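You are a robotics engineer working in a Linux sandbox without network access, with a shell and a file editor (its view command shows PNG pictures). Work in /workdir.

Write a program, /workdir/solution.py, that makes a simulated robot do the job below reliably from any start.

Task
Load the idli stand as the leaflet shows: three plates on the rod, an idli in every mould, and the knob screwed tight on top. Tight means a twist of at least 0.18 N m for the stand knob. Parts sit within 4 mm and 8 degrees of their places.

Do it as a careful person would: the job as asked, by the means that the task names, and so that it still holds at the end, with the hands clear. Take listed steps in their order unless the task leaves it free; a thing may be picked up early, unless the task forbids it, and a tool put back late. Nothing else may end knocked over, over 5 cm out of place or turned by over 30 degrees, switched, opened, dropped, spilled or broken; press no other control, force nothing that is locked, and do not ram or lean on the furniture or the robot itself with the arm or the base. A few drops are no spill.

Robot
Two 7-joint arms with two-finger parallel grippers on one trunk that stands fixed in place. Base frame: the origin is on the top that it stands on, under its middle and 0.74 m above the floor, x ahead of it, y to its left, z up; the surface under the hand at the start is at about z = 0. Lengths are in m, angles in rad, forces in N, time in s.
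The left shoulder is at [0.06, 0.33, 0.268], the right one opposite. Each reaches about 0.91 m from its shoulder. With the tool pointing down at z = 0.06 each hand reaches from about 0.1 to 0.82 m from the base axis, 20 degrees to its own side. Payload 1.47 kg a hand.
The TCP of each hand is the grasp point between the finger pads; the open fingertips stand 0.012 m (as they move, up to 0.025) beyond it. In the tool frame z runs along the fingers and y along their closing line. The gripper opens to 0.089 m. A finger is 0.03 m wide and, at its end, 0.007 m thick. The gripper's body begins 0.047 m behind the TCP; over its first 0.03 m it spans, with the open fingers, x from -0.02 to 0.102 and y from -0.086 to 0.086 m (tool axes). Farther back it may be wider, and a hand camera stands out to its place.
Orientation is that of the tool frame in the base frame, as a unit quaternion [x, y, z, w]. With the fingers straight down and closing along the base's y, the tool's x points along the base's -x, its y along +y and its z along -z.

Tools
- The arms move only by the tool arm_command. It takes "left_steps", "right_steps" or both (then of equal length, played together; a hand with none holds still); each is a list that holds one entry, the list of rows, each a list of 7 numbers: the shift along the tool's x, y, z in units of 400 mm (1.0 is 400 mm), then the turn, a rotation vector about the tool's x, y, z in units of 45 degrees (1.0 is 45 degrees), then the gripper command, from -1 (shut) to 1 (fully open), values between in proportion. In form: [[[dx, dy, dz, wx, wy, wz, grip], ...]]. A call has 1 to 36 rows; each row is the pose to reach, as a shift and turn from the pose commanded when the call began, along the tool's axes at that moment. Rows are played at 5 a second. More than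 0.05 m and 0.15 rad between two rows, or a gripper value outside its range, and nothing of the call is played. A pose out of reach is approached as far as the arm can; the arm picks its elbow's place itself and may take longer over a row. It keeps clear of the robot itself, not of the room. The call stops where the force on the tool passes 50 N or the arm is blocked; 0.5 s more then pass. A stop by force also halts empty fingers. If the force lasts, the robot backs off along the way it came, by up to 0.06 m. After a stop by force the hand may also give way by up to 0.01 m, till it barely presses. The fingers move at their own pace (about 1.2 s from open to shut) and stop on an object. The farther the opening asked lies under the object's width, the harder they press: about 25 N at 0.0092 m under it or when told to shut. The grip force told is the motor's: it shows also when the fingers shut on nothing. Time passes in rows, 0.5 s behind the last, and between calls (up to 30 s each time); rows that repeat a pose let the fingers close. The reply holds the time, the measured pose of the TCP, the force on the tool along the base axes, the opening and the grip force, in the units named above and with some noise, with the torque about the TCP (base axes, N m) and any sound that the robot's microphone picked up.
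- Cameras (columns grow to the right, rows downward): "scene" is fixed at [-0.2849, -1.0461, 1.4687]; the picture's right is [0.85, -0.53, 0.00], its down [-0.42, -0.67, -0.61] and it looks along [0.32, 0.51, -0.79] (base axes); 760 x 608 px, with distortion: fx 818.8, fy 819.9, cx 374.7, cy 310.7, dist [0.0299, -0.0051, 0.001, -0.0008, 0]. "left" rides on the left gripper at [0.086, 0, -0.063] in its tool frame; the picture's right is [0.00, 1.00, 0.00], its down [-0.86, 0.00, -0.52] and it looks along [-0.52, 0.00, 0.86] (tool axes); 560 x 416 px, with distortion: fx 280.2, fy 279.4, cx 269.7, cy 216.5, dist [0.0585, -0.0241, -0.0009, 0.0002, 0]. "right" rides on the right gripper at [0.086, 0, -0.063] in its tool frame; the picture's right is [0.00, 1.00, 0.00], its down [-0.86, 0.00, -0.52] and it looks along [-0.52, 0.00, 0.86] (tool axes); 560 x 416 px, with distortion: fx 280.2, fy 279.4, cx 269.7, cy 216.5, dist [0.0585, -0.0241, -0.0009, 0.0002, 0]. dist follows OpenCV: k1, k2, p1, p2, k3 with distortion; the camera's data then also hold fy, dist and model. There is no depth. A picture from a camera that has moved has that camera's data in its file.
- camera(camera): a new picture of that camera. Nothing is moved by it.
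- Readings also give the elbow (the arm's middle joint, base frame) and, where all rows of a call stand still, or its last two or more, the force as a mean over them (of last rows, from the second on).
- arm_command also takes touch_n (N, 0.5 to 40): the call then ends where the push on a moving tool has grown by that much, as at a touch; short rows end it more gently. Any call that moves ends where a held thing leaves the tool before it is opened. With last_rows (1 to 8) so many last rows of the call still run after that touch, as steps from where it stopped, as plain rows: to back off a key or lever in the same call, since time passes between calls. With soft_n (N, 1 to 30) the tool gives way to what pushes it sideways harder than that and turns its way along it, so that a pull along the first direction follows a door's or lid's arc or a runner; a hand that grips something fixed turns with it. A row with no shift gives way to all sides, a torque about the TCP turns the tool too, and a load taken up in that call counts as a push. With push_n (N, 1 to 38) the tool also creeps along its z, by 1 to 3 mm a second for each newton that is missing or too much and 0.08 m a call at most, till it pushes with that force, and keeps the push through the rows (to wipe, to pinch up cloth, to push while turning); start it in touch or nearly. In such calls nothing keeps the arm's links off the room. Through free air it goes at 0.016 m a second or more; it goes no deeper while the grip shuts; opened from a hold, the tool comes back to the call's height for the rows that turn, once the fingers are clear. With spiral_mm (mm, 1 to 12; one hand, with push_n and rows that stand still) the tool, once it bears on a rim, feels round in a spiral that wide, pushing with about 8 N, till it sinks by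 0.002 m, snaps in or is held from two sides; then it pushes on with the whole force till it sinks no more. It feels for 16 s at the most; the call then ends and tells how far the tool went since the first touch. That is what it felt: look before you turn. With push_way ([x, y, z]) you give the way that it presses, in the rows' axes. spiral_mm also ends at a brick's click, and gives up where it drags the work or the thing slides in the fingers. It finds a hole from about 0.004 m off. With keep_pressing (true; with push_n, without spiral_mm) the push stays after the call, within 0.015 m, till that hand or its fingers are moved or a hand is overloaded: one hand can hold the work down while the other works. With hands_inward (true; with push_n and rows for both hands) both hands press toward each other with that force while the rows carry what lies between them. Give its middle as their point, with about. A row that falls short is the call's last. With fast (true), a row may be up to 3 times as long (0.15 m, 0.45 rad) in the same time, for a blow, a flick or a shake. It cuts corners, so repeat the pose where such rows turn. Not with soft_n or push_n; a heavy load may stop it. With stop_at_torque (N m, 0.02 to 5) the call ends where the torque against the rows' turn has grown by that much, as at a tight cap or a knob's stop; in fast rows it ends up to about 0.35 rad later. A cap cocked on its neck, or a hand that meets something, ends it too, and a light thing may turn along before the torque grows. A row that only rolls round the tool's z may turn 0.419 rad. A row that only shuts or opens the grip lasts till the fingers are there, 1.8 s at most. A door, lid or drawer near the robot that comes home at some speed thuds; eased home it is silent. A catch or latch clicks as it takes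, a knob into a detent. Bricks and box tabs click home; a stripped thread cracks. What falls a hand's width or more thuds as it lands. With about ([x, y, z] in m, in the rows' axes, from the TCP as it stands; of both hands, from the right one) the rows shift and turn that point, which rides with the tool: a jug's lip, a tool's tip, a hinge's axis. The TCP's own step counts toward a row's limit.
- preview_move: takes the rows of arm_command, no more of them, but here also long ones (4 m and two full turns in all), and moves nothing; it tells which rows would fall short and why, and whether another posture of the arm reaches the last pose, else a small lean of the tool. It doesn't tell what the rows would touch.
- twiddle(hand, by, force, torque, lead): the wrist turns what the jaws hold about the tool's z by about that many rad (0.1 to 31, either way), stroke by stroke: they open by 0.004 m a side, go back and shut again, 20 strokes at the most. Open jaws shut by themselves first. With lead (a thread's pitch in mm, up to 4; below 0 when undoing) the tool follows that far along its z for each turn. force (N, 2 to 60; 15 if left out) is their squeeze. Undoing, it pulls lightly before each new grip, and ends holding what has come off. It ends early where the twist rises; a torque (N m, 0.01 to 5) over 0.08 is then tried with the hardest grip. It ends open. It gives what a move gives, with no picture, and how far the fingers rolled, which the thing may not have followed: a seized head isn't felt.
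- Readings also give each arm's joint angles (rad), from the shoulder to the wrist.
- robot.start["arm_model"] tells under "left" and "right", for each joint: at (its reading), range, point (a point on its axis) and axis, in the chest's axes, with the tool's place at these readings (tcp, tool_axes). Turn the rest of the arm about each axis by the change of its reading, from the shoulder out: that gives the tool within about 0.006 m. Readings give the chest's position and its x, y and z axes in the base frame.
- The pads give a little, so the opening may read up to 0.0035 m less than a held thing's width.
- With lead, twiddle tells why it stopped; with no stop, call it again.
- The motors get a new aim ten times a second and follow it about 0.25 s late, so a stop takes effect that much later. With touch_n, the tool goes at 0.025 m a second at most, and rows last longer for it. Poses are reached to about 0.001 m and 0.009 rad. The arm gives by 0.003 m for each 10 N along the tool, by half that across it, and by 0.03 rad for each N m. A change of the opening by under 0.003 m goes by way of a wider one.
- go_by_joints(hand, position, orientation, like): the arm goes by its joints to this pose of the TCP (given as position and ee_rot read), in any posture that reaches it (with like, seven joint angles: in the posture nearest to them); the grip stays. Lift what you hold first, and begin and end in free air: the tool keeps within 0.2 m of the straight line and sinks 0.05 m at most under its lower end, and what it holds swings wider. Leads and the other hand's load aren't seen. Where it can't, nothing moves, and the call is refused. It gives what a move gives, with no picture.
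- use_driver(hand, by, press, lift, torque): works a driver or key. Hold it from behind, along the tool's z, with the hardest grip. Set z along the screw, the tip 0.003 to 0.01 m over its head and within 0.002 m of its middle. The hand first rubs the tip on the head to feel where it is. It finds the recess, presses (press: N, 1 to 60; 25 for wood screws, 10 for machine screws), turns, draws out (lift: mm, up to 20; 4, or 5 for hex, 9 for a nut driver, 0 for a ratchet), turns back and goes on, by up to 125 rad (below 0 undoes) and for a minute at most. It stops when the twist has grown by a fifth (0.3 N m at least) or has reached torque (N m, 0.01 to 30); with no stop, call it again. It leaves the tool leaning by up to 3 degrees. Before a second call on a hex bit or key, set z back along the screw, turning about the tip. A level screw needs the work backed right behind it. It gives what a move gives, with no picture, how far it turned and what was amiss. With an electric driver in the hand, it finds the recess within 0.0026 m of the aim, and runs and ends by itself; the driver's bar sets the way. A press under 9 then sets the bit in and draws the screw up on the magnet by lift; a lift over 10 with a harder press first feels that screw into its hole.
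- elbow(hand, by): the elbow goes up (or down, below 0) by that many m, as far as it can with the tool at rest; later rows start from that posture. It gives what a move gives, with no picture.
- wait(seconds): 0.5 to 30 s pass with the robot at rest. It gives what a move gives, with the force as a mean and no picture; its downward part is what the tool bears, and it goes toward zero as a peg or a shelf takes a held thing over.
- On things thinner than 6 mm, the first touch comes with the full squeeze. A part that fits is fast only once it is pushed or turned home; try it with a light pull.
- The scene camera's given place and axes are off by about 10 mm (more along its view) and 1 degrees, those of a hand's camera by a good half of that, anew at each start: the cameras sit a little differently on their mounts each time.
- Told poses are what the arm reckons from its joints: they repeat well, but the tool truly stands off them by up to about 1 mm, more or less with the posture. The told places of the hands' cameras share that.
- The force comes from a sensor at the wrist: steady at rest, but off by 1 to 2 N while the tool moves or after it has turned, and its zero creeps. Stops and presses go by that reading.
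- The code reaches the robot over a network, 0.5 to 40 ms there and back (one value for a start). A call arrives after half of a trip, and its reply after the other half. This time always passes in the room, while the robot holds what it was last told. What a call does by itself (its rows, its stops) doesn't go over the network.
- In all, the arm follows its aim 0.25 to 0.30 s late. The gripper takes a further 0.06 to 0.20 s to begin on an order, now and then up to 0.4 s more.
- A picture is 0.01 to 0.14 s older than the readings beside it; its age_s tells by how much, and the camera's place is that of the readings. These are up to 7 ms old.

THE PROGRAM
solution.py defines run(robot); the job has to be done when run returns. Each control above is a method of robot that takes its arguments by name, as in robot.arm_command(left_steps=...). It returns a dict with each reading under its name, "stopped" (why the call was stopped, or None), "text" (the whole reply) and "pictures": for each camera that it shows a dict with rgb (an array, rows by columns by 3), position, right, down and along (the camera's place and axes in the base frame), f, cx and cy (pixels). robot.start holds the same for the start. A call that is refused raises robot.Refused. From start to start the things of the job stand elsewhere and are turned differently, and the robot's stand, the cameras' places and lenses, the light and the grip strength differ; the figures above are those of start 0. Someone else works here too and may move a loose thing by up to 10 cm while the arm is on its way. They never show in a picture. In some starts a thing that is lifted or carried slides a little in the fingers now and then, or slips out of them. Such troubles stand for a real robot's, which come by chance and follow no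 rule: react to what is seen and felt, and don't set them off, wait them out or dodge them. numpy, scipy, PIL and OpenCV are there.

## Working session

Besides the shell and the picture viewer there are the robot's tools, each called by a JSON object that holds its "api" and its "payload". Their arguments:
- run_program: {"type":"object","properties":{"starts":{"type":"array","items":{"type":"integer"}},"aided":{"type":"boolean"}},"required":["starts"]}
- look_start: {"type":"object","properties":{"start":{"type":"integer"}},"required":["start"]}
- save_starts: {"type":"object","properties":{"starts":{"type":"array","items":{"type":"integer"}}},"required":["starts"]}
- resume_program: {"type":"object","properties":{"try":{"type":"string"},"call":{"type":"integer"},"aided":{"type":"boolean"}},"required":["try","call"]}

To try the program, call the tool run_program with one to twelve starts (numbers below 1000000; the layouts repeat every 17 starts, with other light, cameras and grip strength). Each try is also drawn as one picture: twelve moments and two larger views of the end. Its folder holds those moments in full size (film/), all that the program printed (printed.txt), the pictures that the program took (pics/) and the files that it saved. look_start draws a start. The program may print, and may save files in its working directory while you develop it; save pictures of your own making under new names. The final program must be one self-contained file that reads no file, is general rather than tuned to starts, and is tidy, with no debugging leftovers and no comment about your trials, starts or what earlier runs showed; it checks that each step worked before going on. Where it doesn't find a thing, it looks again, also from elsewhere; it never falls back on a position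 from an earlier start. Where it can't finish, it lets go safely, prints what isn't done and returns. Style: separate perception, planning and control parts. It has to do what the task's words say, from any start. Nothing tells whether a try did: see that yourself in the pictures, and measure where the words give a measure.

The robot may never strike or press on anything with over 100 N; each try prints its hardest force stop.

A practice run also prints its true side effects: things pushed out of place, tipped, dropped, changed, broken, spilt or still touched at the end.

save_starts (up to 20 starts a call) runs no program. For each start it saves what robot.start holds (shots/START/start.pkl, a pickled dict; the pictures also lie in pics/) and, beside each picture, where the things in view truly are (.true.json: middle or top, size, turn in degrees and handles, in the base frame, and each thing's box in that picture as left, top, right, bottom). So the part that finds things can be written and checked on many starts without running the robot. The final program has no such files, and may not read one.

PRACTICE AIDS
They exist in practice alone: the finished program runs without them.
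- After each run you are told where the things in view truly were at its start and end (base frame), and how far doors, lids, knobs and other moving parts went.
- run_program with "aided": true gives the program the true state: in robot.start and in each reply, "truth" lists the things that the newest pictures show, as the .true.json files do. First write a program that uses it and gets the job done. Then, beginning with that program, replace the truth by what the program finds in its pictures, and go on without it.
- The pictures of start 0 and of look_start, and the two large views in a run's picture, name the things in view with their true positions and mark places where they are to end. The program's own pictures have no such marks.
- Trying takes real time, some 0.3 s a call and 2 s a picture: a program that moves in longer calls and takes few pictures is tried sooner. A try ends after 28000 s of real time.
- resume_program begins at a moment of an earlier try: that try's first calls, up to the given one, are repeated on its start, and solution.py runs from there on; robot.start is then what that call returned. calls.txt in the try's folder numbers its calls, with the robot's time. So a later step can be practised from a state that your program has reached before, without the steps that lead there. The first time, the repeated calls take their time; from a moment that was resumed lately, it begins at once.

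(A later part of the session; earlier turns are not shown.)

```bash
cd /workdir && cat src/40_job.py
```

```text
# =============================================================================================
# The job
# =============================================================================================

OVER_ROD = ROD_TOP + 0.05  # a height of the TCP at which the fingers clear the rod and the knob
SEAT_TOLERANCE, TURN_TOLERANCE = 0.0028, np.radians(3.5)
AIMED_TORQUE, LEAST_TORQUE = 1.55 * TIGHT_TORQUE, 1.25 * TIGHT_TORQUE
FEELING_PATTERN = np.r_[np.zeros((1, 3)), circle(1, 0, 6), circle(2, 0, 12)]


class GiveUp(Exception):
    """A step has failed too often."""


class Job:
    def __init__(self, robot):
        self.arms = [Arm(robot, side) for side in ('left', 'right')]
        self.active = self.arms[0]
        self.world = World()
        self.planner = Planner(self.arms, self.world)
        self.view = None  # the newest look at the table
        self.overviews = {}
        self.strays = []  # idlis that lie on the top plate, but not well in a mould

    @property
    def stand(self):
        return self.world.stand

    def run(self):
        steps = [('finding the parts', self.get_bearings),
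                 ('calibrating a camera', self.calibrate_on_table)]
        for level in range(len(LEAFLET_TURNS)):
            steps.append((f'plate {level + 1}', partial(self.add_plate, level)))
            steps += [(f'idli {count} of plate {level + 1}', partial(self.fill_moulds, count))
                      for count in range(1, len(SEATS) + 1)]
        steps += [('putting the knob on', self.add_knob), ('tightening the knob', self.screw_knob)]
        try:
            while steps:
                self.attempt(*steps[0])
                steps.pop(0)
            print('The stand is loaded and its knob is tight.')
        except GiveUp:
            pass
        finally:
            if steps:
                print('Not done: ' + ', '.join(name for name, _ in steps) + '.')
            self.clear_hands()

    def attempt(self, name, step, tries=6):
        for count in range(tries):
            try:
                if count:
                    self.recover()
                return step()
            except Setback as setback:
                print(f'{name}: {setback}')
        raise GiveUp

    def recover(self):
        """Empties the hand and takes a new look at everything."""
        self.empty_hand()
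        if self.stand and self.active.camera.calibrated:
            self.world.things = []
            self.survey(SURVEY)
            self.inspect()

    def empty_hand(self):
        arm = self.active
        if not arm.load and arm.asked_opening in [grip.squeeze for grip in GRIPS.values()]:
            arm.set_fingers(max(arm.opening + 0.012, GRIPS[PLATE].release))
        at_stand = self.stand and gap(arm.pose, self.stand.pose) < 0.15
        arm.rise_to(OVER_ROD + 0.02 if at_stand else 0.1, step=0.015)
        if arm.load:
            self.put_back(arm)

    def clear_hands(self):
        for action in (self.empty_hand, self.empty_hand, partial(self.park, self.active)):
            try:
                action()
            except Setback as setback:
                print(f'clearing the hands: {setback}')

    # ----- moving and looking ----------------------------------------------------------------

    def travel(self, arm, goal, opening=None):
        """Brings one hand to a pose, with the other one out of its way."""
        if arm is not self.active:
            self.park(self.active)
        self.active, arm.parked = arm, False
        arm.asked_opening = opening or arm.asked_opening
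        if not arm.load and arm.flipped:
            with suppress(Setback):
                arm.unfold(post(arm, *STRAIGHT_WRIST))
        self.planner.unreached[arm].append(goal)
        arm.glide(*self.planner.way(arm, goal, arm.asked_opening), rest=1)
        self.planner.unreached[arm].pop()
        arm.raise_elbow(0.08)

    def park(self, arm):
        if not arm.parked:
            self.travel(arm, post(arm, *PARKING))
            arm.parked = True

    def look_at_load(self, arm):
        self.view = arm.picture()
        if arm.load:
            arm.load.hold = regard_load(self.view, arm.load.kind, arm.load.hold)

    def look(self, arm):
        """Takes a picture and updates the load and the world; tells whether the stand showed."""
        self.look_at_load(arm)
        return self.world.take_in(self.view)

    def look_at_stand(self, arm):
        """Measures the stand from where the hand is; tells how far it has moved."""
        before = self.stand.pose
        if not self.look(arm):
            raise Setback('the stand does not show where it was')
        return gap(before, self.stand.pose)

    def survey(self, posts, arms=None, until=lambda: False):
        for arm in arms or sorted(self.arms, key=lambda arm: arm is not self.active):
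            for settings in posts:
                if until():
                    return
                self.travel(arm, post(arm, *settings), FULL_OPENING)
                self.look(arm)
                self.overviews[arm.side, settings] = self.view

    def search(self, name, found):
        """Looks round, from more and more places, until `found` gives something."""
        for posts in (SURVEY, SEARCH):
            self.survey(posts, until=found)
        if not found():
            raise Setback(f'no {name} is to be seen')
        return found()

    def get_bearings(self):
        for arm in sorted(self.arms, key=lambda arm: -abs(place(arm.pose)[1])):
            arm.unfold(post(arm, *PARKING))
            arm.parked = True
        self.survey(SURVEY, self.arms[::-1])
        self.world.map_fixtures(self.overviews.values())
        self.search('stand', lambda: self.stand)

    def calibrate(self, arm, plate):
        """Finds how a camera sits on its hand, by looking at one plate from several sides."""
        sightings = []
        for tool in self.planner.calibration_poses(arm, place(plate)):
            self.travel(arm, tool, FULL_OPENING)
            self.look(arm)
            fit = fit_plate(self.view, plate, slack(0.02, 0.01, 0.03), 0.035)
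            if len(fit.vents[0]) >= 9:
                sightings.append((self.view, fit))
        mount = solve_mount(sightings, place(plate)[2])
        if mount is not None:
            arm.camera.mount, arm.camera.calibrated = mount, True
            self.survey(SURVEY, [arm])
            self.world.map_fixtures(self.overviews.values())

    def calibrate_on_table(self):
        for choice in (0, 0, 1, 2):
            plates = self.search('plate', partial(self.world.loose, PLATE))
            pairs = sorted(product(self.arms, plates),
                           key=lambda pair: abs(pair[0].kinematics.polar(pair[1].pose)[0] - 0.42))
            arm, plate = pairs[choice % len(pairs)]
            self.calibrate(arm, plate.pose)
            if arm.camera.calibrated:
                return
        raise Setback('the views on the plates do not agree')

    def calibrate_on_stand(self):
        for arm in self.arms:
            if not arm.camera.calibrated and not self.stand.filled:
                self.calibrate(arm, self.stand.top)

    def inspect(self):
        """Looks down on the stand and notes what it really carries."""
        arms = [arm for arm in self.arms if arm.camera.calibrated]
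        for distance in (0.2, 0.3, 0.36):
            arm, tool = self.planner.lookout(arms, place(self.stand.top) + UP * 0.03, distance)
            self.travel(arm, tool, FULL_OPENING)
            view = arm.picture()
            if self.stand.take_new_plate(view) or self.stand.find(view):
                self.stand.turn_to_idlis(view)
                self.strays = self.stand.check_moulds(view, SEAT_TOLERANCE)
                self.stand.has_knob = self.stand.knob_height(view) is not None
                return
        raise Setback('the stand does not show where it was')

    # ----- picking up and putting back -------------------------------------------------------

    def fetch(self, kind, seats):
        """Picks up a loose part that can be brought to one of the seats; gives the arm."""
        for _ in range(8):
            things = self.search(kind.name, partial(self.world.loose, kind))
            grasp = self.planner.choose_grasp(things, seats())
            arm, hover = grasp.arm, shifted(grasp.tool, UP * HOVER)
            if (grasp.thing.view.tool is self.view.tool and arm is self.active
                    and np.linalg.norm(place(hover) - place(self.view.tool)) < 0.025):
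                return self.take(grasp)
            self.planner.doubted.append(grasp)
            self.travel(arm, hover, GRIPS[kind].approach)
            self.world.things.remove(grasp.thing)
            self.look(arm)
            if any(gap(thing.pose, hover) < 0.04 for thing in self.world.loose(kind)):
                self.planner.doubted.pop()
            else:
                arm.rise_to(0.26)
                self.look(arm)
        raise Setback(f'no {kind.name} is found where it was seen before')

    def take(self, grasp):
        """Comes down on a part and shuts the fingers on it; gives the arm."""
        arm, thing, grip = grasp.arm, grasp.thing, GRIPS[grasp.thing.kind]
        on_stand = self.planner.on_stand(thing)
        depth = OVER_ROD - place(grasp.tool)[2] if on_stand else HOVER
        self.planner.doubted.append(grasp)
        self.travel(arm, shifted(grasp.tool, UP * depth), grip.approach)
        depth = place(arm.pose)[2] - place(grasp.tool)[2]
        by_touch = 0.012 if on_stand and thing.kind is IDLI else 0.0
        if arm.lower(depth - by_touch, touch=5):
            raise Setback(f'the fingers met something on the way down to the {thing.kind.name}')
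        if by_touch:
            # The fingertips feel for the plate, then leave room for their advance in shutting.
            advance = fingertip(grip.width) - fingertip(grip.approach)
            arm.lower(by_touch + advance, touch=1.5, gentle=1.0, creep=0.001)
            arm.rise_to(place(arm.pose)[2] + advance)
        arm.set_fingers(grip.squeeze)
        if abs(arm.opening - grip.width) > 0.004:
            raise Setback(f'the fingers did not shut on the {thing.kind.name}')
        self.planner.doubted.pop()
        hold = relative(arm.pose, thing.pose)
        hold[1, 3] = 0.0
        arm.load = Load(thing.kind, hold, thing.pose)
        if not on_stand:
            self.world.things.remove(thing)
            arm.rise_to(place(arm.pose)[2] + 0.04, step=0.015)
        return arm

    def put_back(self, arm):
        """Sets the load down on a free spot of the table."""
        self.travel(arm, self.planner.free_spot(arm))
        with suppress(Setback):
            self.look(arm)
        arm.lower(HOVER + 0.004, touch=4, gentle=0.012)
        arm.release()
        arm.rise_to(place(arm.pose)[2] + HOVER)

    # ----- plates ----------------------------------------------------------------------------

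    def add_plate(self, level):
        def shelf():
            return self.stand.shelf(level, LEAFLET_TURNS[level])

        if len(self.stand.turns) == level:
            if level:
                self.fill_moulds(len(SEATS))
            arm = self.fetch(PLATE, lambda: [shelf()])
            self.thread_plate(arm, shelf)
            self.seat_plate(arm, shelf())
        for _ in range(3):
            if len(self.stand.turns) == level:
                raise Setback('the plate does not show on the stand')
            if abs(self.stand.turns[level] - LEAFLET_TURNS[level]) < TURN_TOLERANCE:
                return self.calibrate_on_stand()
            plate = Thing(PLATE, self.stand.top, self.view)
            self.stand.forget_top()
            self.seat_plate(self.take(self.planner.choose_grasp([plate], [shelf()])), shelf())
        raise Setback('the plate does not stay turned as the leaflet shows')

    def thread_plate(self, arm, shelf):
        """Finds the stand past the held plate and slides the plate down over the rod."""
        def over_rod():
            _, turn = self.planner.choose_setdown(arm, [shelf()])
            return frame(place(self.stand.pose) + UP * (ROD_TOP + 0.02), UP * (yaw(shelf()) + turn))

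        self.look_at_load(arm)
        for _ in range(3):
            self.travel(arm, self.planner.peek(arm, arm.load.tool_for(over_rod()), self.view))
            if self.look_at_stand(arm) < 0.02:
                break
        self.travel(arm, arm.load.tool_for(over_rod()))
        self.look_at_load(arm)
        self.feel_for_rod(arm, arm.load.nearest(arm.pose, shelf()), FEELING_PATTERN[:7] * 0.0022,
                          0.018)

    def feel_for_rod(self, arm, pose, offsets, depth):
        """Lowers the load, turned as `pose`, at one offset after another until the rod is in it.

        Tells whether it has come to bear on something there.
        """
        for offset in offsets:
            over = frame(place(self.stand.pose) + offset + UP * (ROD_TOP + 0.004), UP * yaw(pose))
            arm.settle(arm.load.tool_for(over))
            height = place(arm.pose)[2]
            touched = arm.lower(depth + 0.012, touch=5, gentle=1.0)
            if ROD_TOP - place(arm.pose @ arm.load.hold)[2] > depth:
                return touched
            arm.rise_to(height, step=0.01)
            self.look(arm)
        raise Setback(f'the {arm.load.kind.name} does not find the rod')

    def seat_plate(self, arm, shelf):
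        """Lowers a plate along the rod, levels and turns it, and lets go when it bears."""
        def height():
            return place(arm.pose @ arm.load.hold)[2] - place(shelf)[2]

        for _ in range(5):
            stuck = height() > 0.008 and arm.lower(height() - 0.006, touch=6)
            self.look_at_load(arm)
            plate, goal = arm.pose @ arm.load.hold, arm.load.nearest(arm.pose, shelf)
            error = turn_of(goal @ np.linalg.inv(plate))
            if np.linalg.norm(error) > np.radians(1.2):
                arm.glide(turned(arm.pose, error, carry(plate, [UP * PLATE_HEIGHT / 2])[0]),
                          step=0.005, turn=0.04)
            if not stuck:
                break
        touched = arm.lower(min(height(), 0.012) + 0.004, touch=3, gentle=1.0, creep=0.0012)
        if not touched or height() > 0.003:
            raise Setback(f'the plate does not bear on its place ({height() * 1000:+.0f} mm)')
        arm.release()
        arm.rise_to(OVER_ROD)
        self.inspect()

    # ----- idlis -----------------------------------------------------------------------------

    def free_moulds(self):
        return sorted(set(range(len(SEATS))) - self.stand.filled)

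    def free_seats(self):
        return [self.stand.seat(mould) for mould in self.free_moulds()]

    def fill_moulds(self, count):
        """Goes on until so many of the top plate's moulds hold a well seated idli."""
        for _ in range(4):
            if len(self.stand.filled) >= count:
                return
            if self.strays:
                arm = self.take(self.planner.choose_grasp(self.strays, self.free_seats()))
                arm.rise_to(OVER_ROD, step=0.02)
            else:
                arm = self.fetch(IDLI, self.free_seats)
            self.seat_idli(arm)
        if len(self.stand.filled) < count:
            raise Setback('the idli does not settle in its mould')

    def seat_idli(self, arm):
        def tool_at(height):
            return arm.load.tool_for(shifted(turned(self.stand.seat(mould), UP * turn), UP * height))

        for _ in range(3):
            index, turn = self.planner.choose_setdown(arm, self.free_seats())
            mould = self.free_moulds()[index]
            high = OVER_ROD - place(tool_at(0))[2]
            self.travel(arm, tool_at(high))
            if self.look_at_stand(arm) < 0.003:
                break
        if arm.follow(in_steps([arm.pose, tool_at(0.02)], 0.005), rest=1, touch_n=5):
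            raise Setback('the hand met something on the way down to the mould')
        self.look_at_load(arm)
        arm.settle(tool_at(0.012), 0.0006)
        if not arm.lower(0.016, touch=1.5, gentle=1.0, creep=0.001):
            raise Setback('the mould is not under the idli')
        arm.release()
        arm.rise_to(OVER_ROD)
        self.stand.filled.add(mould)
        self.inspect()

    # ----- the knob --------------------------------------------------------------------------

    def add_knob(self):
        def rod_tip():
            return frame(place(self.stand.pose) + UP * ROD_TOP)

        if self.stand.has_knob:
            return
        self.fill_moulds(len(SEATS))
        arm = self.fetch(KNOB, lambda: [rod_tip()])
        for _ in range(3):
            _, turn = self.planner.choose_setdown(arm, [rod_tip()])
            over = shifted(turned(rod_tip(), UP * turn), UP * 0.025)
            self.travel(arm, arm.load.tool_for(over))
            if self.look_at_stand(arm) < 0.02:
                break
        if not self.feel_for_rod(arm, over, FEELING_PATTERN * 0.0012, 0.0032):
            raise Setback('the rod is not under the knob')
        arm.release()
        self.stand.has_knob = True

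    def knob_height(self, arm):
        """How far the knob still stands over the top plate's sleeve, as the camera sees it."""
        height = self.stand.knob_height(arm.picture())
        if height is None:
            raise Setback('the knob does not show on the rod')
        return height

    def screw_knob(self):
        """Runs the knob down its thread stroke by stroke, then tightens it."""
        self.add_knob()
        arm = self.straddle_knob()
        arm.raise_elbow(0.02)
        back, ahead = self.planner.free_roll(arm)
        stroke = min(ahead - back, 1.5 * np.pi)
        start = arm.wind_back(arm.pose @ frame(turn=UP * (back + ahead - stroke) / 2))
        self.knob_height(arm)
        for _ in range(int(1.5 * (ROD_TOP - STACK_TOP) / THREAD_PITCH * 2 * np.pi / stroke)):
            with self.holding_knob(arm, 10):
                stalled = arm.screw(stroke, 0.15, stop_at_torque=0.12)
            start = arm.wind_back(start)
            if stalled and self.knob_height(arm) < 0.0015:
                torque = self.tighten(arm)
                if torque >= LEAST_TORQUE:
                    arm.set_fingers(GRIPS[KNOB].approach)
                    arm.rise_to(OVER_ROD + 0.03)
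                    return print(f'The knob has taken {torque:.2f} N m.')
                start = arm.wind_back(start)
        raise Setback('the knob does not run down to the top plate')

    def straddle_knob(self):
        """Brings open, upright fingers round the knob on the rod; gives the arm."""
        arm, grip = self.active, GRIPS[KNOB]
        if arm.pose[2, 2] < -0.9995 and place(arm.pose)[2] < OVER_ROD - 0.01 and not arm.flipped:
            return arm
        arm.rise_to(OVER_ROD + 0.03)
        self.inspect()
        seat = frame(place(self.stand.pose) + UP * (STACK_TOP + 0.005))
        grasp = self.planner.choose_grasp([Thing(KNOB, seat, self.view)], [seat], upright=True)
        self.travel(grasp.arm, shifted(grasp.tool, UP * 0.04), grip.approach)
        grasp.arm.settle(shifted(grasp.tool, UP * 0.03))
        if grasp.arm.lower(0.03, touch=5):
            raise Setback('the fingers met something on the way down to the knob')
        return grasp.arm

    @contextmanager
    def holding_knob(self, arm, force):
        """Grips the knob and presses the stand to the table, so that it doesn't turn along."""
        grip = GRIPS[KNOB]
        arm.set_fingers(grip.squeeze)
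        if abs(arm.opening - grip.width) > 0.004:
            raise Setback('the fingers did not shut on the knob')
        unloaded = arm.push
        arm.nudge(force * ARM_GIVE)
        yield
        arm.nudge(min(unloaded - arm.push, 0) * ARM_GIVE)
        arm.set_fingers(grip.release)

    def tighten(self, arm):
        """Turns on in small steps while the torque grows, up to the aimed one; gives what it felt."""
        with self.holding_knob(arm, 16):
            twists, held = [arm.twist], [-np.inf]
            while (max(held) - twists[0] < AIMED_TORQUE and len(held) - np.argmax(held) < 8
                   and len(held) < 28):
                arm.screw(0.06, 0.03)
                twists.append(arm.twist)
                held.append(min(twists[-2:]))
        return max(held) - max(twists[0], arm.twist)


def run(robot):
    Job(robot).run()
```

```bash
cd /workdir && cat src/20_planning.py
```

```text
# =============================================================================================
# Planning
# =============================================================================================

HEADINGS = np.arange(24) * 2 * np.pi / 24
HOVER = 0.075  # how far over a grip the hand stops to look
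ARMS_APART = 0.068  # the robot brings its arms no nearer to each other


class Kinematics:
    """One arm's joints, for many poses at a time."""

    def __init__(self, model, chest):
        self.at = np.array(model['at'])
        self.low, self.high = np.array(model['range']).T
        self.points = np.array(model['point']) + chest
        self.axes = unit(np.array(model['axis']))
        self.tool = frame(np.array(model['tcp']) + chest,
                          Rotation.from_matrix(np.array(model['tool_axes']).T).as_rotvec())
        self.base = self.points[0] * [1, 1, 0]
        self.sense = np.sign(self.axes[0, 2])

    def forward(self, angles):
        """The tool's poses, and a point on each joint's axis and that axis."""
        chain = np.tile(np.eye(4), (len(angles), 1, 1))
        points, axes = [], []
        for point, axis, change in zip(self.points, self.axes, (angles - self.at).T):
            points.append(carry(chain, [point])[:, 0])
            axes.append(chain[:, :3, :3] @ axis)
            twist = np.zeros((4, 4))
            twist[:3, :3], twist[:3, 3] = np.cross(np.eye(3), axis), np.cross(point, axis)
            sine, cosine = np.sin(change)[:, None, None], np.cos(change)[:, None, None]
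            chain = chain @ (np.eye(4) + sine * twist + (1 - cosine) * (twist @ twist))
        return chain @ self.tool, np.stack(points, axis=1), np.stack(axes, axis=1)

    def polar(self, poses):
        """Distance and direction from the arm's base, and the heading from that direction."""
        x, y, _ = np.moveaxis(place(poses) - self.base, -1, 0)
        direction = np.arctan2(y, x)
        heading = np.arctan2(poses[..., 0, 1], -poses[..., 1, 1])
        return np.hypot(x, y), direction, wrap(heading - direction)

    def solve(self, poses):
        """Elbow-up postures: joint angles, joint places, and strain (inf if out of reach)."""
        distance, direction, swing = self.polar(poses)
        angles = np.tile([0.0, 0.0, 0.0, 2.0, 0.0, 1.0, 0.0], (len(poses), 1))
        angles[:, 0], angles[:, 6] = self.sense * direction, -self.sense * swing
        eagerness = np.array([1, 1, 0.15, 1, 0.5, 1, 1])[:, None]
        for _ in range(14):
            angles = np.clip(angles, self.low + 0.05, self.high - 0.05)
            tools, points, axes = self.forward(angles)
            turn = np.cross(tools[:, :3, :3], poses[:, :3, :3], axis=1).sum(axis=2) / 2
            miss = np.c_[place(poses) - place(tools), 0.3 * turn]
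            effect = np.concatenate([np.cross(axes, place(tools)[:, None] - points), 0.3 * axes], 2)
            stiffness = effect.swapaxes(1, 2) @ (eagerness * effect) + 1e-4 * np.eye(6)
            step = ((eagerness * effect) @ np.linalg.solve(stiffness, miss[..., None]))[..., 0]
            angles = angles + step * np.minimum(1, 0.5 / (np.abs(step).max(1, keepdims=True) + 1e-9))
        room = np.minimum(angles - self.low, self.high - angles)
        strain = (2 * angles[:, 2] ** 2 + 1.5 * angles[:, 4] ** 2
                  + (np.maximum(0.3 - room, 0) ** 2).sum(axis=1) * 60
                  + np.maximum(0.4 - angles[:, 5], 0) ** 2 * 60  # a straight wrist may flip
                  + np.maximum(distance - 0.55, 0) ** 2 * 60
                  + np.maximum(np.abs(swing) - 2.0, 0) ** 2 * 2)
        return angles, points, np.where(np.linalg.norm(miss, axis=1) < 5e-4, strain, np.inf)


@dataclass(frozen=True, eq=False)
class Grip:
    """How one kind of part is held."""
    width: float
    approach: float  # the opening on the way to it
    squeeze: float  # the opening asked while holding it
    release: float
    height: float  # of the held place, over the part's origin
    reaches: dict  # the tool's pitch -> how far the held place lies beyond the TCP
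    symmetry: int  # how many of the headings put it down alike
    balls: np.ndarray  # its bulk, as rows of middle and radius

    def tools(self, pose):
        """The tool's poses for a part at this pose, by pitch and heading."""
        spot = carry(pose, [UP * self.height])[0]
        return np.array([[tool_frame(spot, heading, pitch) @ frame(-UP * reach)
                          for heading in HEADINGS] for pitch, reach in self.reaches.items()])


def ball_ring(radius, z, count, size):
    return np.c_[circle(radius, z, count), np.full(count, size)]


GRIPS = {
    # The tool leans so that the rod can pass between the gripper's body and the camera.
    PLATE: Grip(0.018, 0.04, 0.0, 0.04, 0.030, {LOOK_DOWN: 0.015}, 3,
                np.r_[ball_ring(0.075, 0.009, 24, 0.01), ball_ring(0.05, 0.012, 12, 0.012),
                      ball_ring(0.02, 0.012, 6, 0.012)]),
    IDLI: Grip(0.056, 0.07, 0.048, 0.066, 0.0,
               {0.0: 0.014, -0.2: 0.0152, 0.2: 0.0152, -0.38: 0.0168, 0.38: 0.0168, -0.52: 0.018},
               24, ball_ring(0.016, 0.0, 6, 0.0125)),
    KNOB: Grip(0.032, 0.056, 0.0, 0.044, 0.020, {0.0: 0.016, -0.35: 0.016, 0.35: 0.016}, 24,
               ball_ring(0.0, 0.015, 1, 0.017)),
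}


def hand_balls(opening):
    """The bulk of the hand, as rows of middle and radius in the tool's axes."""
    tip, half = fingertip(opening), opening / 2
    finger = [(x, half + 0.0035, tip - z, 0.004) for x in (-0.011, 0, 0.011) for z in (0.002, 0.014)]
    finger += [(0, half + 0.007, tip - z, 0.009) for z in (0.014, 0.028)]
    finger += [(0, half + 0.014, tip - 0.048, 0.016), (0, half + 0.03, -0.056, 0.018),
               (0.003, 0.03, -0.07, 0.026), (0, 0.018, -0.105, 0.035)]
    middle = [(0.003, 0, -0.07, 0.026), (0, 0, -0.15, 0.045), (0, 0, -0.21, 0.055),
              (-0.042, 0, -0.092, 0.019), (-0.042, 0, -0.108, 0.019),
              (0.05, 0, -0.112, 0.008), (0.068, 0, -0.101, 0.008), (0.094, 0, -0.083, 0.023)]
    return np.array(middle + [(x, side * y, z, r) for x, y, z, r in finger for side in (-1, 1)])


def bar_distance(points, bars):
    """The distance from each point to the nearest of some round bars."""
    starts, ends, radii = map(np.array, zip(*bars))
    spans, offsets = ends - starts, points[..., None, :] - starts
    along = np.clip((offsets * spans).sum(-1) / (spans * spans).sum(-1), 0, 1)
    return (np.linalg.norm(offsets - along[..., None] * spans, axis=-1) - radii).min(axis=-1)


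class Obstacles:
    """What one arm has to keep clear of: the things as upright posts, the robot as bars."""

    def __init__(self, world, base, parked_arm, without=None):
        self.world = world
        self.posts = [(0, 0, 0.055, 0.09), (0.04, 0, 0.045, 0.11), (-0.07, 0, 0.045, 0.11),
                      (*base[:2], 0.068, 0.02)]
        self.other_arm = [(a, b, 0.068) for a, b in zip(parked_arm, parked_arm[1:])]
        self.mast = (UP * 0.11, np.array([-0.17, 0, 1.0]), 0.03)
        self.column = (base, base + UP * 0.3, 0.06)
        for thing in world.things:
            if thing is not without:
                self._add(thing.kind, thing.pose, thing.doubt)
        if world.stand:
            self._add_stand(world.stand, face=without is not world.stand)

    def _add(self, kind, pose, doubt, widest=np.inf):
        x, y, z = place(pose)
        steps = {PLATE: [(PLATE_RADIUS, PLATE_RIM_Z), (SLEEVE_RADIUS, PLATE_HEIGHT)],
                 FOOT: [(RING_OUTER, RING_Z), (0.011, HUB_HEIGHT), (ROD_RADIUS, ROD_TOP)],
                 IDLI: [(IDLI_RADIUS, 0.006), (0.02, IDLI_HALF_HEIGHT)],
                 KNOB: [(KNOB_RADIUS, KNOB_HEIGHT)]}[kind]
        self.posts += [(x, y, radius + doubt, z + top) for radius, top in steps if radius <= widest]

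    def _add_stand(self, stand, face):
        self._add(FOOT, stand.pose, stand.doubt)
        if stand.turns:
            self._add(PLATE, stand.top, stand.doubt, PLATE_RADIUS if face else SLEEVE_RADIUS)
        for mould in stand.filled:
            self._add(IDLI, stand.seat(mould), stand.doubt)
        if stand.has_knob:
            self._add(KNOB, shifted(stand.pose, UP * (STACK_TOP + 0.006)), stand.doubt)

    def distance(self, points):
        x, y, z = np.moveaxis(points, -1, 0)
        nearest = self.world.far_edge - 0.01 - x

        def block(out, over):
            return np.where((out > 0) & (over > 0), np.sqrt(out ** 2 + over ** 2),
                            np.maximum(out, over))

        for px, py, radius, top in self.posts:
            out = np.sqrt((x - px) ** 2 + (y - py) ** 2) - radius
            nearest = np.minimum(nearest, block(out, z - top))
        if self.world.tray is not None:
            local = np.abs((points - place(self.world.tray)) @ self.world.tray[:3, :2]).max(axis=-1)
            out = np.maximum(local - TRAY_HALF, TRAY_FLOOR_HALF - local)
            nearest = np.minimum(nearest, block(out, z - TRAY_RIM_Z))
        if self.world.leaflet is not None:
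            local = (points - place(self.world.leaflet)) @ self.world.leaflet[:3, :2]
            before = (LEAFLET_LEAN * z - local[..., 0]) / np.hypot(1, LEAFLET_LEAN)
            out = np.maximum(before, np.abs(local[..., 1]) - LEAFLET_HALF - 0.01) - 0.003 - 0.05 * z
            nearest = np.minimum(nearest, block(out, z - LEAFLET_HEIGHT - 0.01))
        return nearest

    def clearance(self, tools, balls, lifts):
        """The room left round the balls, for each lift (rows) of each of the tool's poses."""
        points = carry(tools, balls[:, :3]) + np.multiply.outer(lifts, UP)[:, None, None]
        return (self.distance(points) - balls[:, 3]).min(axis=-1)

    def arm_room(self, tools, balls, joints):
        """The room that the forearm has, and that the balls have to the robot itself."""
        forearm = np.linspace(joints[:, 3], joints[:, 5], 3, axis=1)
        hand = hand_balls(FULL_OPENING)
        rooms = (self.distance(forearm) - 0.045,
                 bar_distance(forearm, [self.mast]) - 0.045,
                 bar_distance(forearm, self.other_arm) - 0.045 - ARMS_APART,
                 bar_distance(carry(tools, hand[:, :3]), self.other_arm) - hand[:, 3] - ARMS_APART,
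                 bar_distance(carry(tools, balls[:, :3]), [self.mast, self.column, *self.other_arm])
                 - balls[:, 3])
        return np.concatenate(rooms, axis=1).min(axis=1)


def likeness(tools, tool):
    """1 for each of the poses that is turned as `tool` is, and less the more it differs."""
    return np.exp(-((tools[..., :3, :3] - tool[:3, :3]) ** 2).sum(axis=(-1, -2)) / 0.36)


def between(start, end, share):
    """The pose that far along the straight way from one pose to another."""
    change = relative(start, end)
    return start @ frame(place(change) * share, turn_of(change) * share)


def in_steps(poses, step, turn=0.14):
    """Evenly spaced poses along a chain of poses, without its first."""
    changes = [relative(a, b) for a, b in zip(poses, poses[1:])]
    marks = np.cumsum([0] + [max(np.linalg.norm(place(change)) / step,
                                 np.linalg.norm(turn_of(change)) / turn, 1e-6) for change in changes])
    stops = np.interp(np.linspace(0, marks[-1], int(np.ceil(marks[-1])) + 1)[1:], marks,
                      np.arange(len(poses)))
    legs = np.minimum(stops.astype(int), len(changes) - 1)
    return [between(poses[leg], poses[leg + 1], stop - leg) for leg, stop in zip(legs, stops)]


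@dataclass
class Grasp:
    arm: object
    thing: Thing
    tool: np.ndarray


class Planner:
    """Chooses arms, grips, viewpoints and ways."""

    def __init__(self, arms, world):
        self.arms, self.world = arms, world
        self.doubted = []  # grasps that did not work out
        self.unreached = {arm: [] for arm in arms}  # poses that an arm fell short of
        self.other_arm = {}  # the other arm's joints: it is parked while this one moves
        for arm, other in zip(arms, arms[::-1]):
            tool = post(other, *PARKING)
            joints = other.kinematics.solve(tool[None])[1]
            self.other_arm[arm] = [other.kinematics.base, *joints[0, [1, 2, 3, 5, 6]], place(tool)]

    def obstacles(self, arm, without=None):
        return Obstacles(self.world, arm.kinematics.base, self.other_arm[arm], without)

    @staticmethod
    def bulk(arm, opening):
        """The hand with what it holds."""
        if not arm.load:
            return hand_balls(opening)
        balls = GRIPS[arm.load.kind].balls
        return np.r_[hand_balls(opening), np.c_[carry(arm.load.hold, balls[:, :3]), balls[:, 3]]]

    def rate(self, arm, tools, balls, rise, margin=0.0, without=None):
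        """The cost of coming straight down by `rise` to each of the poses; inf where it can't."""
        shape, tools = tools.shape[:-2], tools.reshape(-1, 4, 4)
        obstacles = self.obstacles(arm, without)
        _, joints, cost = arm.kinematics.solve(tools)
        able = np.flatnonzero(np.isfinite(cost))
        if len(able):
            tools, tops = tools[able], shifted(tools[able], UP * rise)
            _, top_joints, top_cost = arm.kinematics.solve(tops)
            lifts = rise * np.linspace(0, 1, int(rise / 0.02) + 2) ** 1.5
            room = np.min([*obstacles.clearance(tools, balls, lifts),
                           obstacles.arm_room(tools, balls, joints[able]),
                           obstacles.arm_room(tops, balls, top_joints)], axis=0) - margin
            cost[able] = np.maximum(cost[able], top_cost)
            cost[able] += np.where(room > 0, (np.maximum(0.012 - room, 0) / 0.004) ** 2, np.inf)
            for pose in self.unreached[arm]:
                near = np.linalg.norm((place(tools) - place(pose))[:, :2], axis=1) < 0.06
                cost[able] += 10 * near * likeness(tools, pose)
        return cost.reshape(shape)

    @staticmethod
    def effort(arm, tools):
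        """The cost of getting to each of the poses from where the arm is."""
        swing = arm.kinematics.polar(tools)[2] - arm.kinematics.polar(arm.pose)[2]
        lean = np.abs(tools[..., 2, 0] - arm.pose[2, 0])
        distance = np.linalg.norm((place(tools) - place(arm.pose))[..., :2], axis=-1)
        return 0.15 * np.abs(swing) + lean + np.minimum(20 * distance, 0.5 + distance)

    def placing_costs(self, arm, grip, pose, seats):
        """The cost of bringing a part to the best of the seats, for each grip on it at `pose`."""
        holds = relative(grip.tools(pose), frame(place(pose), UP * yaw(pose)))
        costs = np.min([self.rate_setdowns(arm, grip, seat @ np.linalg.inv(holds), seat)
                        for seat in seats], axis=0)
        return np.tile(costs.reshape(len(costs), grip.symmetry, -1).min(axis=1), grip.symmetry)

    def rate_setdowns(self, arm, grip, tools, seat):
        """As rate, at the stand, where the fingertips may touch the top plate's face."""
        rise = ROD_TOP + 0.04 - place(seat)[2]
        return self.rate(arm, tools, hand_balls(grip.release), rise, without=self.world.stand)

    def choose_grasp(self, things, seats, upright=False):
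        """The thing, arm and grip that serve best for filling one of the seats."""
        best, choice, placing = np.inf, None, {}
        arms = sorted((arm for arm in self.arms if arm.camera.calibrated), key=lambda a: a.parked)
        for arm, thing in product(arms, things):
            grip = GRIPS[thing.kind]
            tools = grip.tools(thing.pose)
            lean = np.abs(tools[..., 2, 0])
            cost = self.effort(arm, tools) + (1e6 if upright else 10) * lean + 0.7 * arm.parked
            for failed in self.doubted:
                if gap(failed.thing.pose, thing.pose) < 0.02:
                    cost += 2 + 8 * (failed.arm is arm) * likeness(tools, failed.tool)
            key = arm.side, yaw(thing.pose)
            if cost.min() < best and key not in placing:
                placing[key] = self.placing_costs(arm, grip, thing.pose, seats)
            cost += placing.get(key, 0)
            if cost.min() < best:
                on_stand = self.on_stand(thing)
                cost += (self.rate_setdowns(arm, grip, tools, thing.pose) if on_stand else
                         self.rate(arm, tools, hand_balls(grip.approach), HOVER, without=thing))
            if cost.min() < best:
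                best, choice = cost.min(), Grasp(arm, thing, tools.reshape(-1, 4, 4)[cost.argmin()])
        if choice is None:
            raise Setback(f'no arm finds a grip on the {things[0].kind.name}')
        return choice

    def on_stand(self, thing):
        stand = self.world.stand
        return gap(thing.pose, stand.pose) < PLATE_RADIUS and place(thing.pose)[2] > HUB_HEIGHT

    def choose_setdown(self, arm, seats):
        """Which of the seats the load should go to, and the load's turn there."""
        grip = GRIPS[arm.load.kind]
        turns = np.arange(grip.symmetry) * 2 * np.pi / grip.symmetry
        costs = []
        for seat in seats:
            tools = np.array([turned(seat, UP * turn) for turn in turns]) @ np.linalg.inv(arm.load.hold)
            costs.append(self.rate_setdowns(arm, grip, tools, seat) + self.effort(arm, tools))
        if not np.isfinite(np.min(costs)):
            raise Setback(f'the {arm.side} arm finds no way to the stand with its load')
        seat, turn = np.unravel_index(np.argmin(costs), np.shape(costs))
        return seat, turns[turn]

    def viewpoints(self, arm, target, distances):
        """Poses from which the camera sees a point over the fingers, and their costs."""
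        sight = unit(np.array([-0.43, 0.0, 0.9]))
        tools = np.array([tool_frame(target, heading, pitch) @ frame(-CAMERA_PLACE - distance * sight)
                          for distance in distances for pitch in (0.45, 0.22, 0.0)
                          for heading in HEADINGS])
        return tools, self.rate(arm, tools, hand_balls(FULL_OPENING), 0.05, margin=0.02)

    def lookout(self, arms, target, distance):
        """An arm and a handy pose for looking steeply down on a point."""
        best, choice = np.inf, None
        for arm in sorted(arms, key=lambda arm: arm.parked):
            if best > 5:
                tools, costs = self.viewpoints(arm, target, distance + np.array([0, 0.05, 0.1]))
                costs += self.effort(arm, tools) - 3 * tools[:, 2, 0] + 5 * place(tools)[:, 2]
                if costs.min() < best:
                    best, choice = costs.min(), (arm, tools[costs.argmin()])
        if choice is None:
            raise Setback('no camera can be brought over that place')
        return choice

    def free_spot(self, arm):
        """A pose of the tool over a free spot for its load, near where that came from."""
        load = arm.load
        spots = table_grid(place(load.source), 0.2, load.kind.rest_z, 0.04).reshape(-1, 3)
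        tools = np.array([load.tool_for(frame(spot + UP * self.world.floor_under(frame(spot)),
                                              UP * turn))
                          for spot in spots for turn in HEADINGS[::3]])
        costs = (self.rate(arm, tools, self.bulk(arm, GRIPS[load.kind].release), HOVER)
                 + self.effort(arm, tools)
                 + 20 * np.linalg.norm(place(tools) - place(load.source), axis=1))
        if not np.isfinite(costs.min()):
            raise Setback(f'there is no free spot for the {load.kind.name}')
        return shifted(tools[costs.argmin()], UP * HOVER)

    def calibration_poses(self, arm, target, count=5):
        """Viewpoints on one point that differ as much as they can, in the order of visiting."""
        tools, costs = self.viewpoints(arm, target, (0.2, 0.25, 0.3))
        tools = tools[costs < min(costs.min() + 1.5, 5)]
        if len(tools) < 6 * count:
            return []
        traits = np.c_[tools[:, :3, :3].reshape(-1, 9), 3 * tools[:, 2, 0], 8 * place(tools)[:, 2]]
        chosen = [int(place(tools)[:, 2].argmin())]
        while len(chosen) < count:
            apart = np.linalg.norm(traits[:, None] - traits[chosen], axis=-1).min(axis=1)
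            chosen.append(int(apart.argmax()))
        return sorted(tools[chosen], key=lambda tool: arm.kinematics.polar(tool)[2])

    def peek(self, arm, over_rod, view):
        """A pose near `over_rod` from which the stand shows beside the held plate.

        `view` is an earlier picture in which that plate has been hidden.
        """
        stand = self.world.stand
        rim = carry(stand.top, circle(PLATE_RADIUS if stand.turns else RING_OUTER, RING_Z, 36))
        shifts = [distance * radial(heading) + UP * lift for distance in (0.1, 0.14, 0.18, 0.22)
                  for heading in HEADINGS for lift in (0.02, 0.08)]
        tools = np.array([shifted(turned(over_rod, UP * spin), shift)
                          for spin in (0, -0.7, 0.7) for shift in shifts])
        _, in_view = view.share(view.seen, carry(view.tool @ np.linalg.inv(tools), rim))
        costs = (self.rate(arm, tools, self.bulk(arm, arm.opening), 0.0, margin=0.015)
                 + 12 * (1 - in_view) + 10 * place(tools)[:, 2]
                 + 0.5 * np.abs(arm.kinematics.polar(tools)[2] - arm.kinematics.polar(over_rod)[2])
                 + 5 * np.linalg.norm(place(tools) - place(over_rod), axis=1))
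        if not np.isfinite(costs.min()):
            raise Setback('there is no place from which to see the stand past the plate')
        return tools[costs.argmin()]

    def free_roll(self, arm):
        """How far the upright tool can roll back (below 0) and on, about its z, where it is."""
        swing = arm.kinematics.polar(arm.pose)[2]
        rolls = np.arange(-60, 61) * 0.1
        tools = np.array([arm.pose @ frame(turn=UP * roll) for roll in rolls])
        body = hand_balls(GRIPS[KNOB].release)
        obstacles, joints = self.obstacles(arm), arm.kinematics.solve(arm.pose[None])[1]
        room = np.minimum(obstacles.clearance(tools, body[body[:, 2] < -0.04], [-0.008])[0],
                          obstacles.arm_room(tools, body, joints.repeat(len(tools), axis=0)))
        blocked = ((room < 0.012) | (np.abs(swing - rolls) > 2.75)) & (rolls != 0)
        return rolls[blocked & (rolls < 0)].max() + 0.1, rolls[blocked & (rolls > 0)].min() - 0.1

    def way(self, arm, goal, opening):
        """Poses that swing round the arm's base to the goal, no higher than the things demand."""
        obstacles, balls = self.obstacles(arm), self.bulk(arm, max(opening, arm.opening))
        best, choice = np.inf, None
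        for shape in product((1.0, 0.4, 2.5), (0.0, 0.06, -0.06, 0.14, -0.12), (0.0, 0.5)):
            tools = lifted(arc(arm.kinematics, arm.pose, goal, *shape), balls, obstacles)
            _, joints, strain = arm.kinematics.solve(tools)
            strain = np.minimum(strain, 25)
            room = np.minimum(obstacles.arm_room(tools, balls, joints),
                              obstacles.clearance(tools, balls, [0.0])[0] + 0.005)
            cramp = np.maximum(min(0.015, room[0], room[-1]) - room, 0)
            faults = 100 * cramp.sum() + np.maximum(strain - max(3, *strain[[0, -1]]), 0).sum() / 20
            if faults < best and room.min() > min(0.003, room[0], room[-1]) - 0.003:
                best, choice = faults, [*tools, goal]
            if best < 0.2:
                break
        if choice is None:
            raise Setback(f'the {arm.side} arm finds no clear way')
        return choice


def arc(kinematics, start, goal, timing, bulge, dip):
    """Poses on a bow round an arm's base.

    With a `timing` under 1 the hand turns early; by `dip` its wrist bends further on the way.
    """
    first, last = np.array(kinematics.polar(start)), np.array(kinematics.polar(goal))
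    leans = [turned(shifted(pose, -place(pose)), -UP * polar[1:].sum())
             for pose, polar in ((start, first), (goal, last))]
    count = int(max(gap(start, goal) / 0.02, abs(last - first)[1:].sum() / 0.15)) + 3
    tools = []
    for progress in np.linspace(0, 1, count if timing == 1 else 2 * count):
        share, turn_share = progress ** max(1 / timing, 1), progress ** max(timing, 1)
        distance, direction, swing = first + (last - first) * [share, share, turn_share]
        spot = (distance + bulge * np.sin(np.pi * share)) * radial(direction)
        height = np.interp(share, [0, 1], [place(start)[2], place(goal)[2]])
        tool = frame(kinematics.base + spot + UP * height, UP * (direction + swing))
        tools.append(turned(tool @ between(*leans, turn_share),
                            dip * np.sin(np.pi * turn_share) * radial(direction + np.pi / 2)))
    return np.array(tools)


def lifted(tools, balls, obstacles):
    """A chain of poses at the heights that clear the things, rising and sinking only once."""
    heights = place(tools)[:, 2] - place(tools)[:, 2].min()
    tools, lifts = shifted(tools, -np.outer(heights, UP)), np.arange(0, 0.36, 0.015)
    room = obstacles.clearance(tools, balls, lifts)
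    need = lifts[(room >= np.minimum(0.015, room.max(axis=0) - 0.002)).argmax(axis=0)]
    need[[0, -1]] = heights[[0, -1]]
    need = np.minimum(np.maximum.accumulate(need), np.maximum.accumulate(need[::-1])[::-1])
    apart = np.abs(np.subtract.outer(np.arange(len(tools)), np.arange(len(tools))))
    return shifted(tools, np.outer((need - 0.02 * np.maximum(apart - 1, 0)).max(axis=1), UP))


def post(arm, outward, distance=0.42, height=0.40, pitch=0.45):
    """A high pose, camera away from the arm's base, `outward` rad round to the arm's own side."""
    direction = outward * np.sign(arm.kinematics.base[1])
    return tool_frame(arm.kinematics.base + distance * radial(direction) + UP * height,
                      direction, pitch)


PARKING = (1.05, 0.45, 0.38, 0.05)
STRAIGHT_WRIST = (0.0, 0.45, 0.45, 1.0)
SURVEY = ((0.0,), (-0.85, 0.40, 0.40, 0.3), (0.8, 0.40, 0.40, 0.3))
SEARCH = ((1.6, 0.36, 0.36, 0.15), (0.4, 0.52, 0.38, 0.5), (0.0, 0.32, 0.3, 0.0),
          (-0.4, 0.52, 0.38, 0.5), (-1.3, 0.36, 0.36, 0.1))
```

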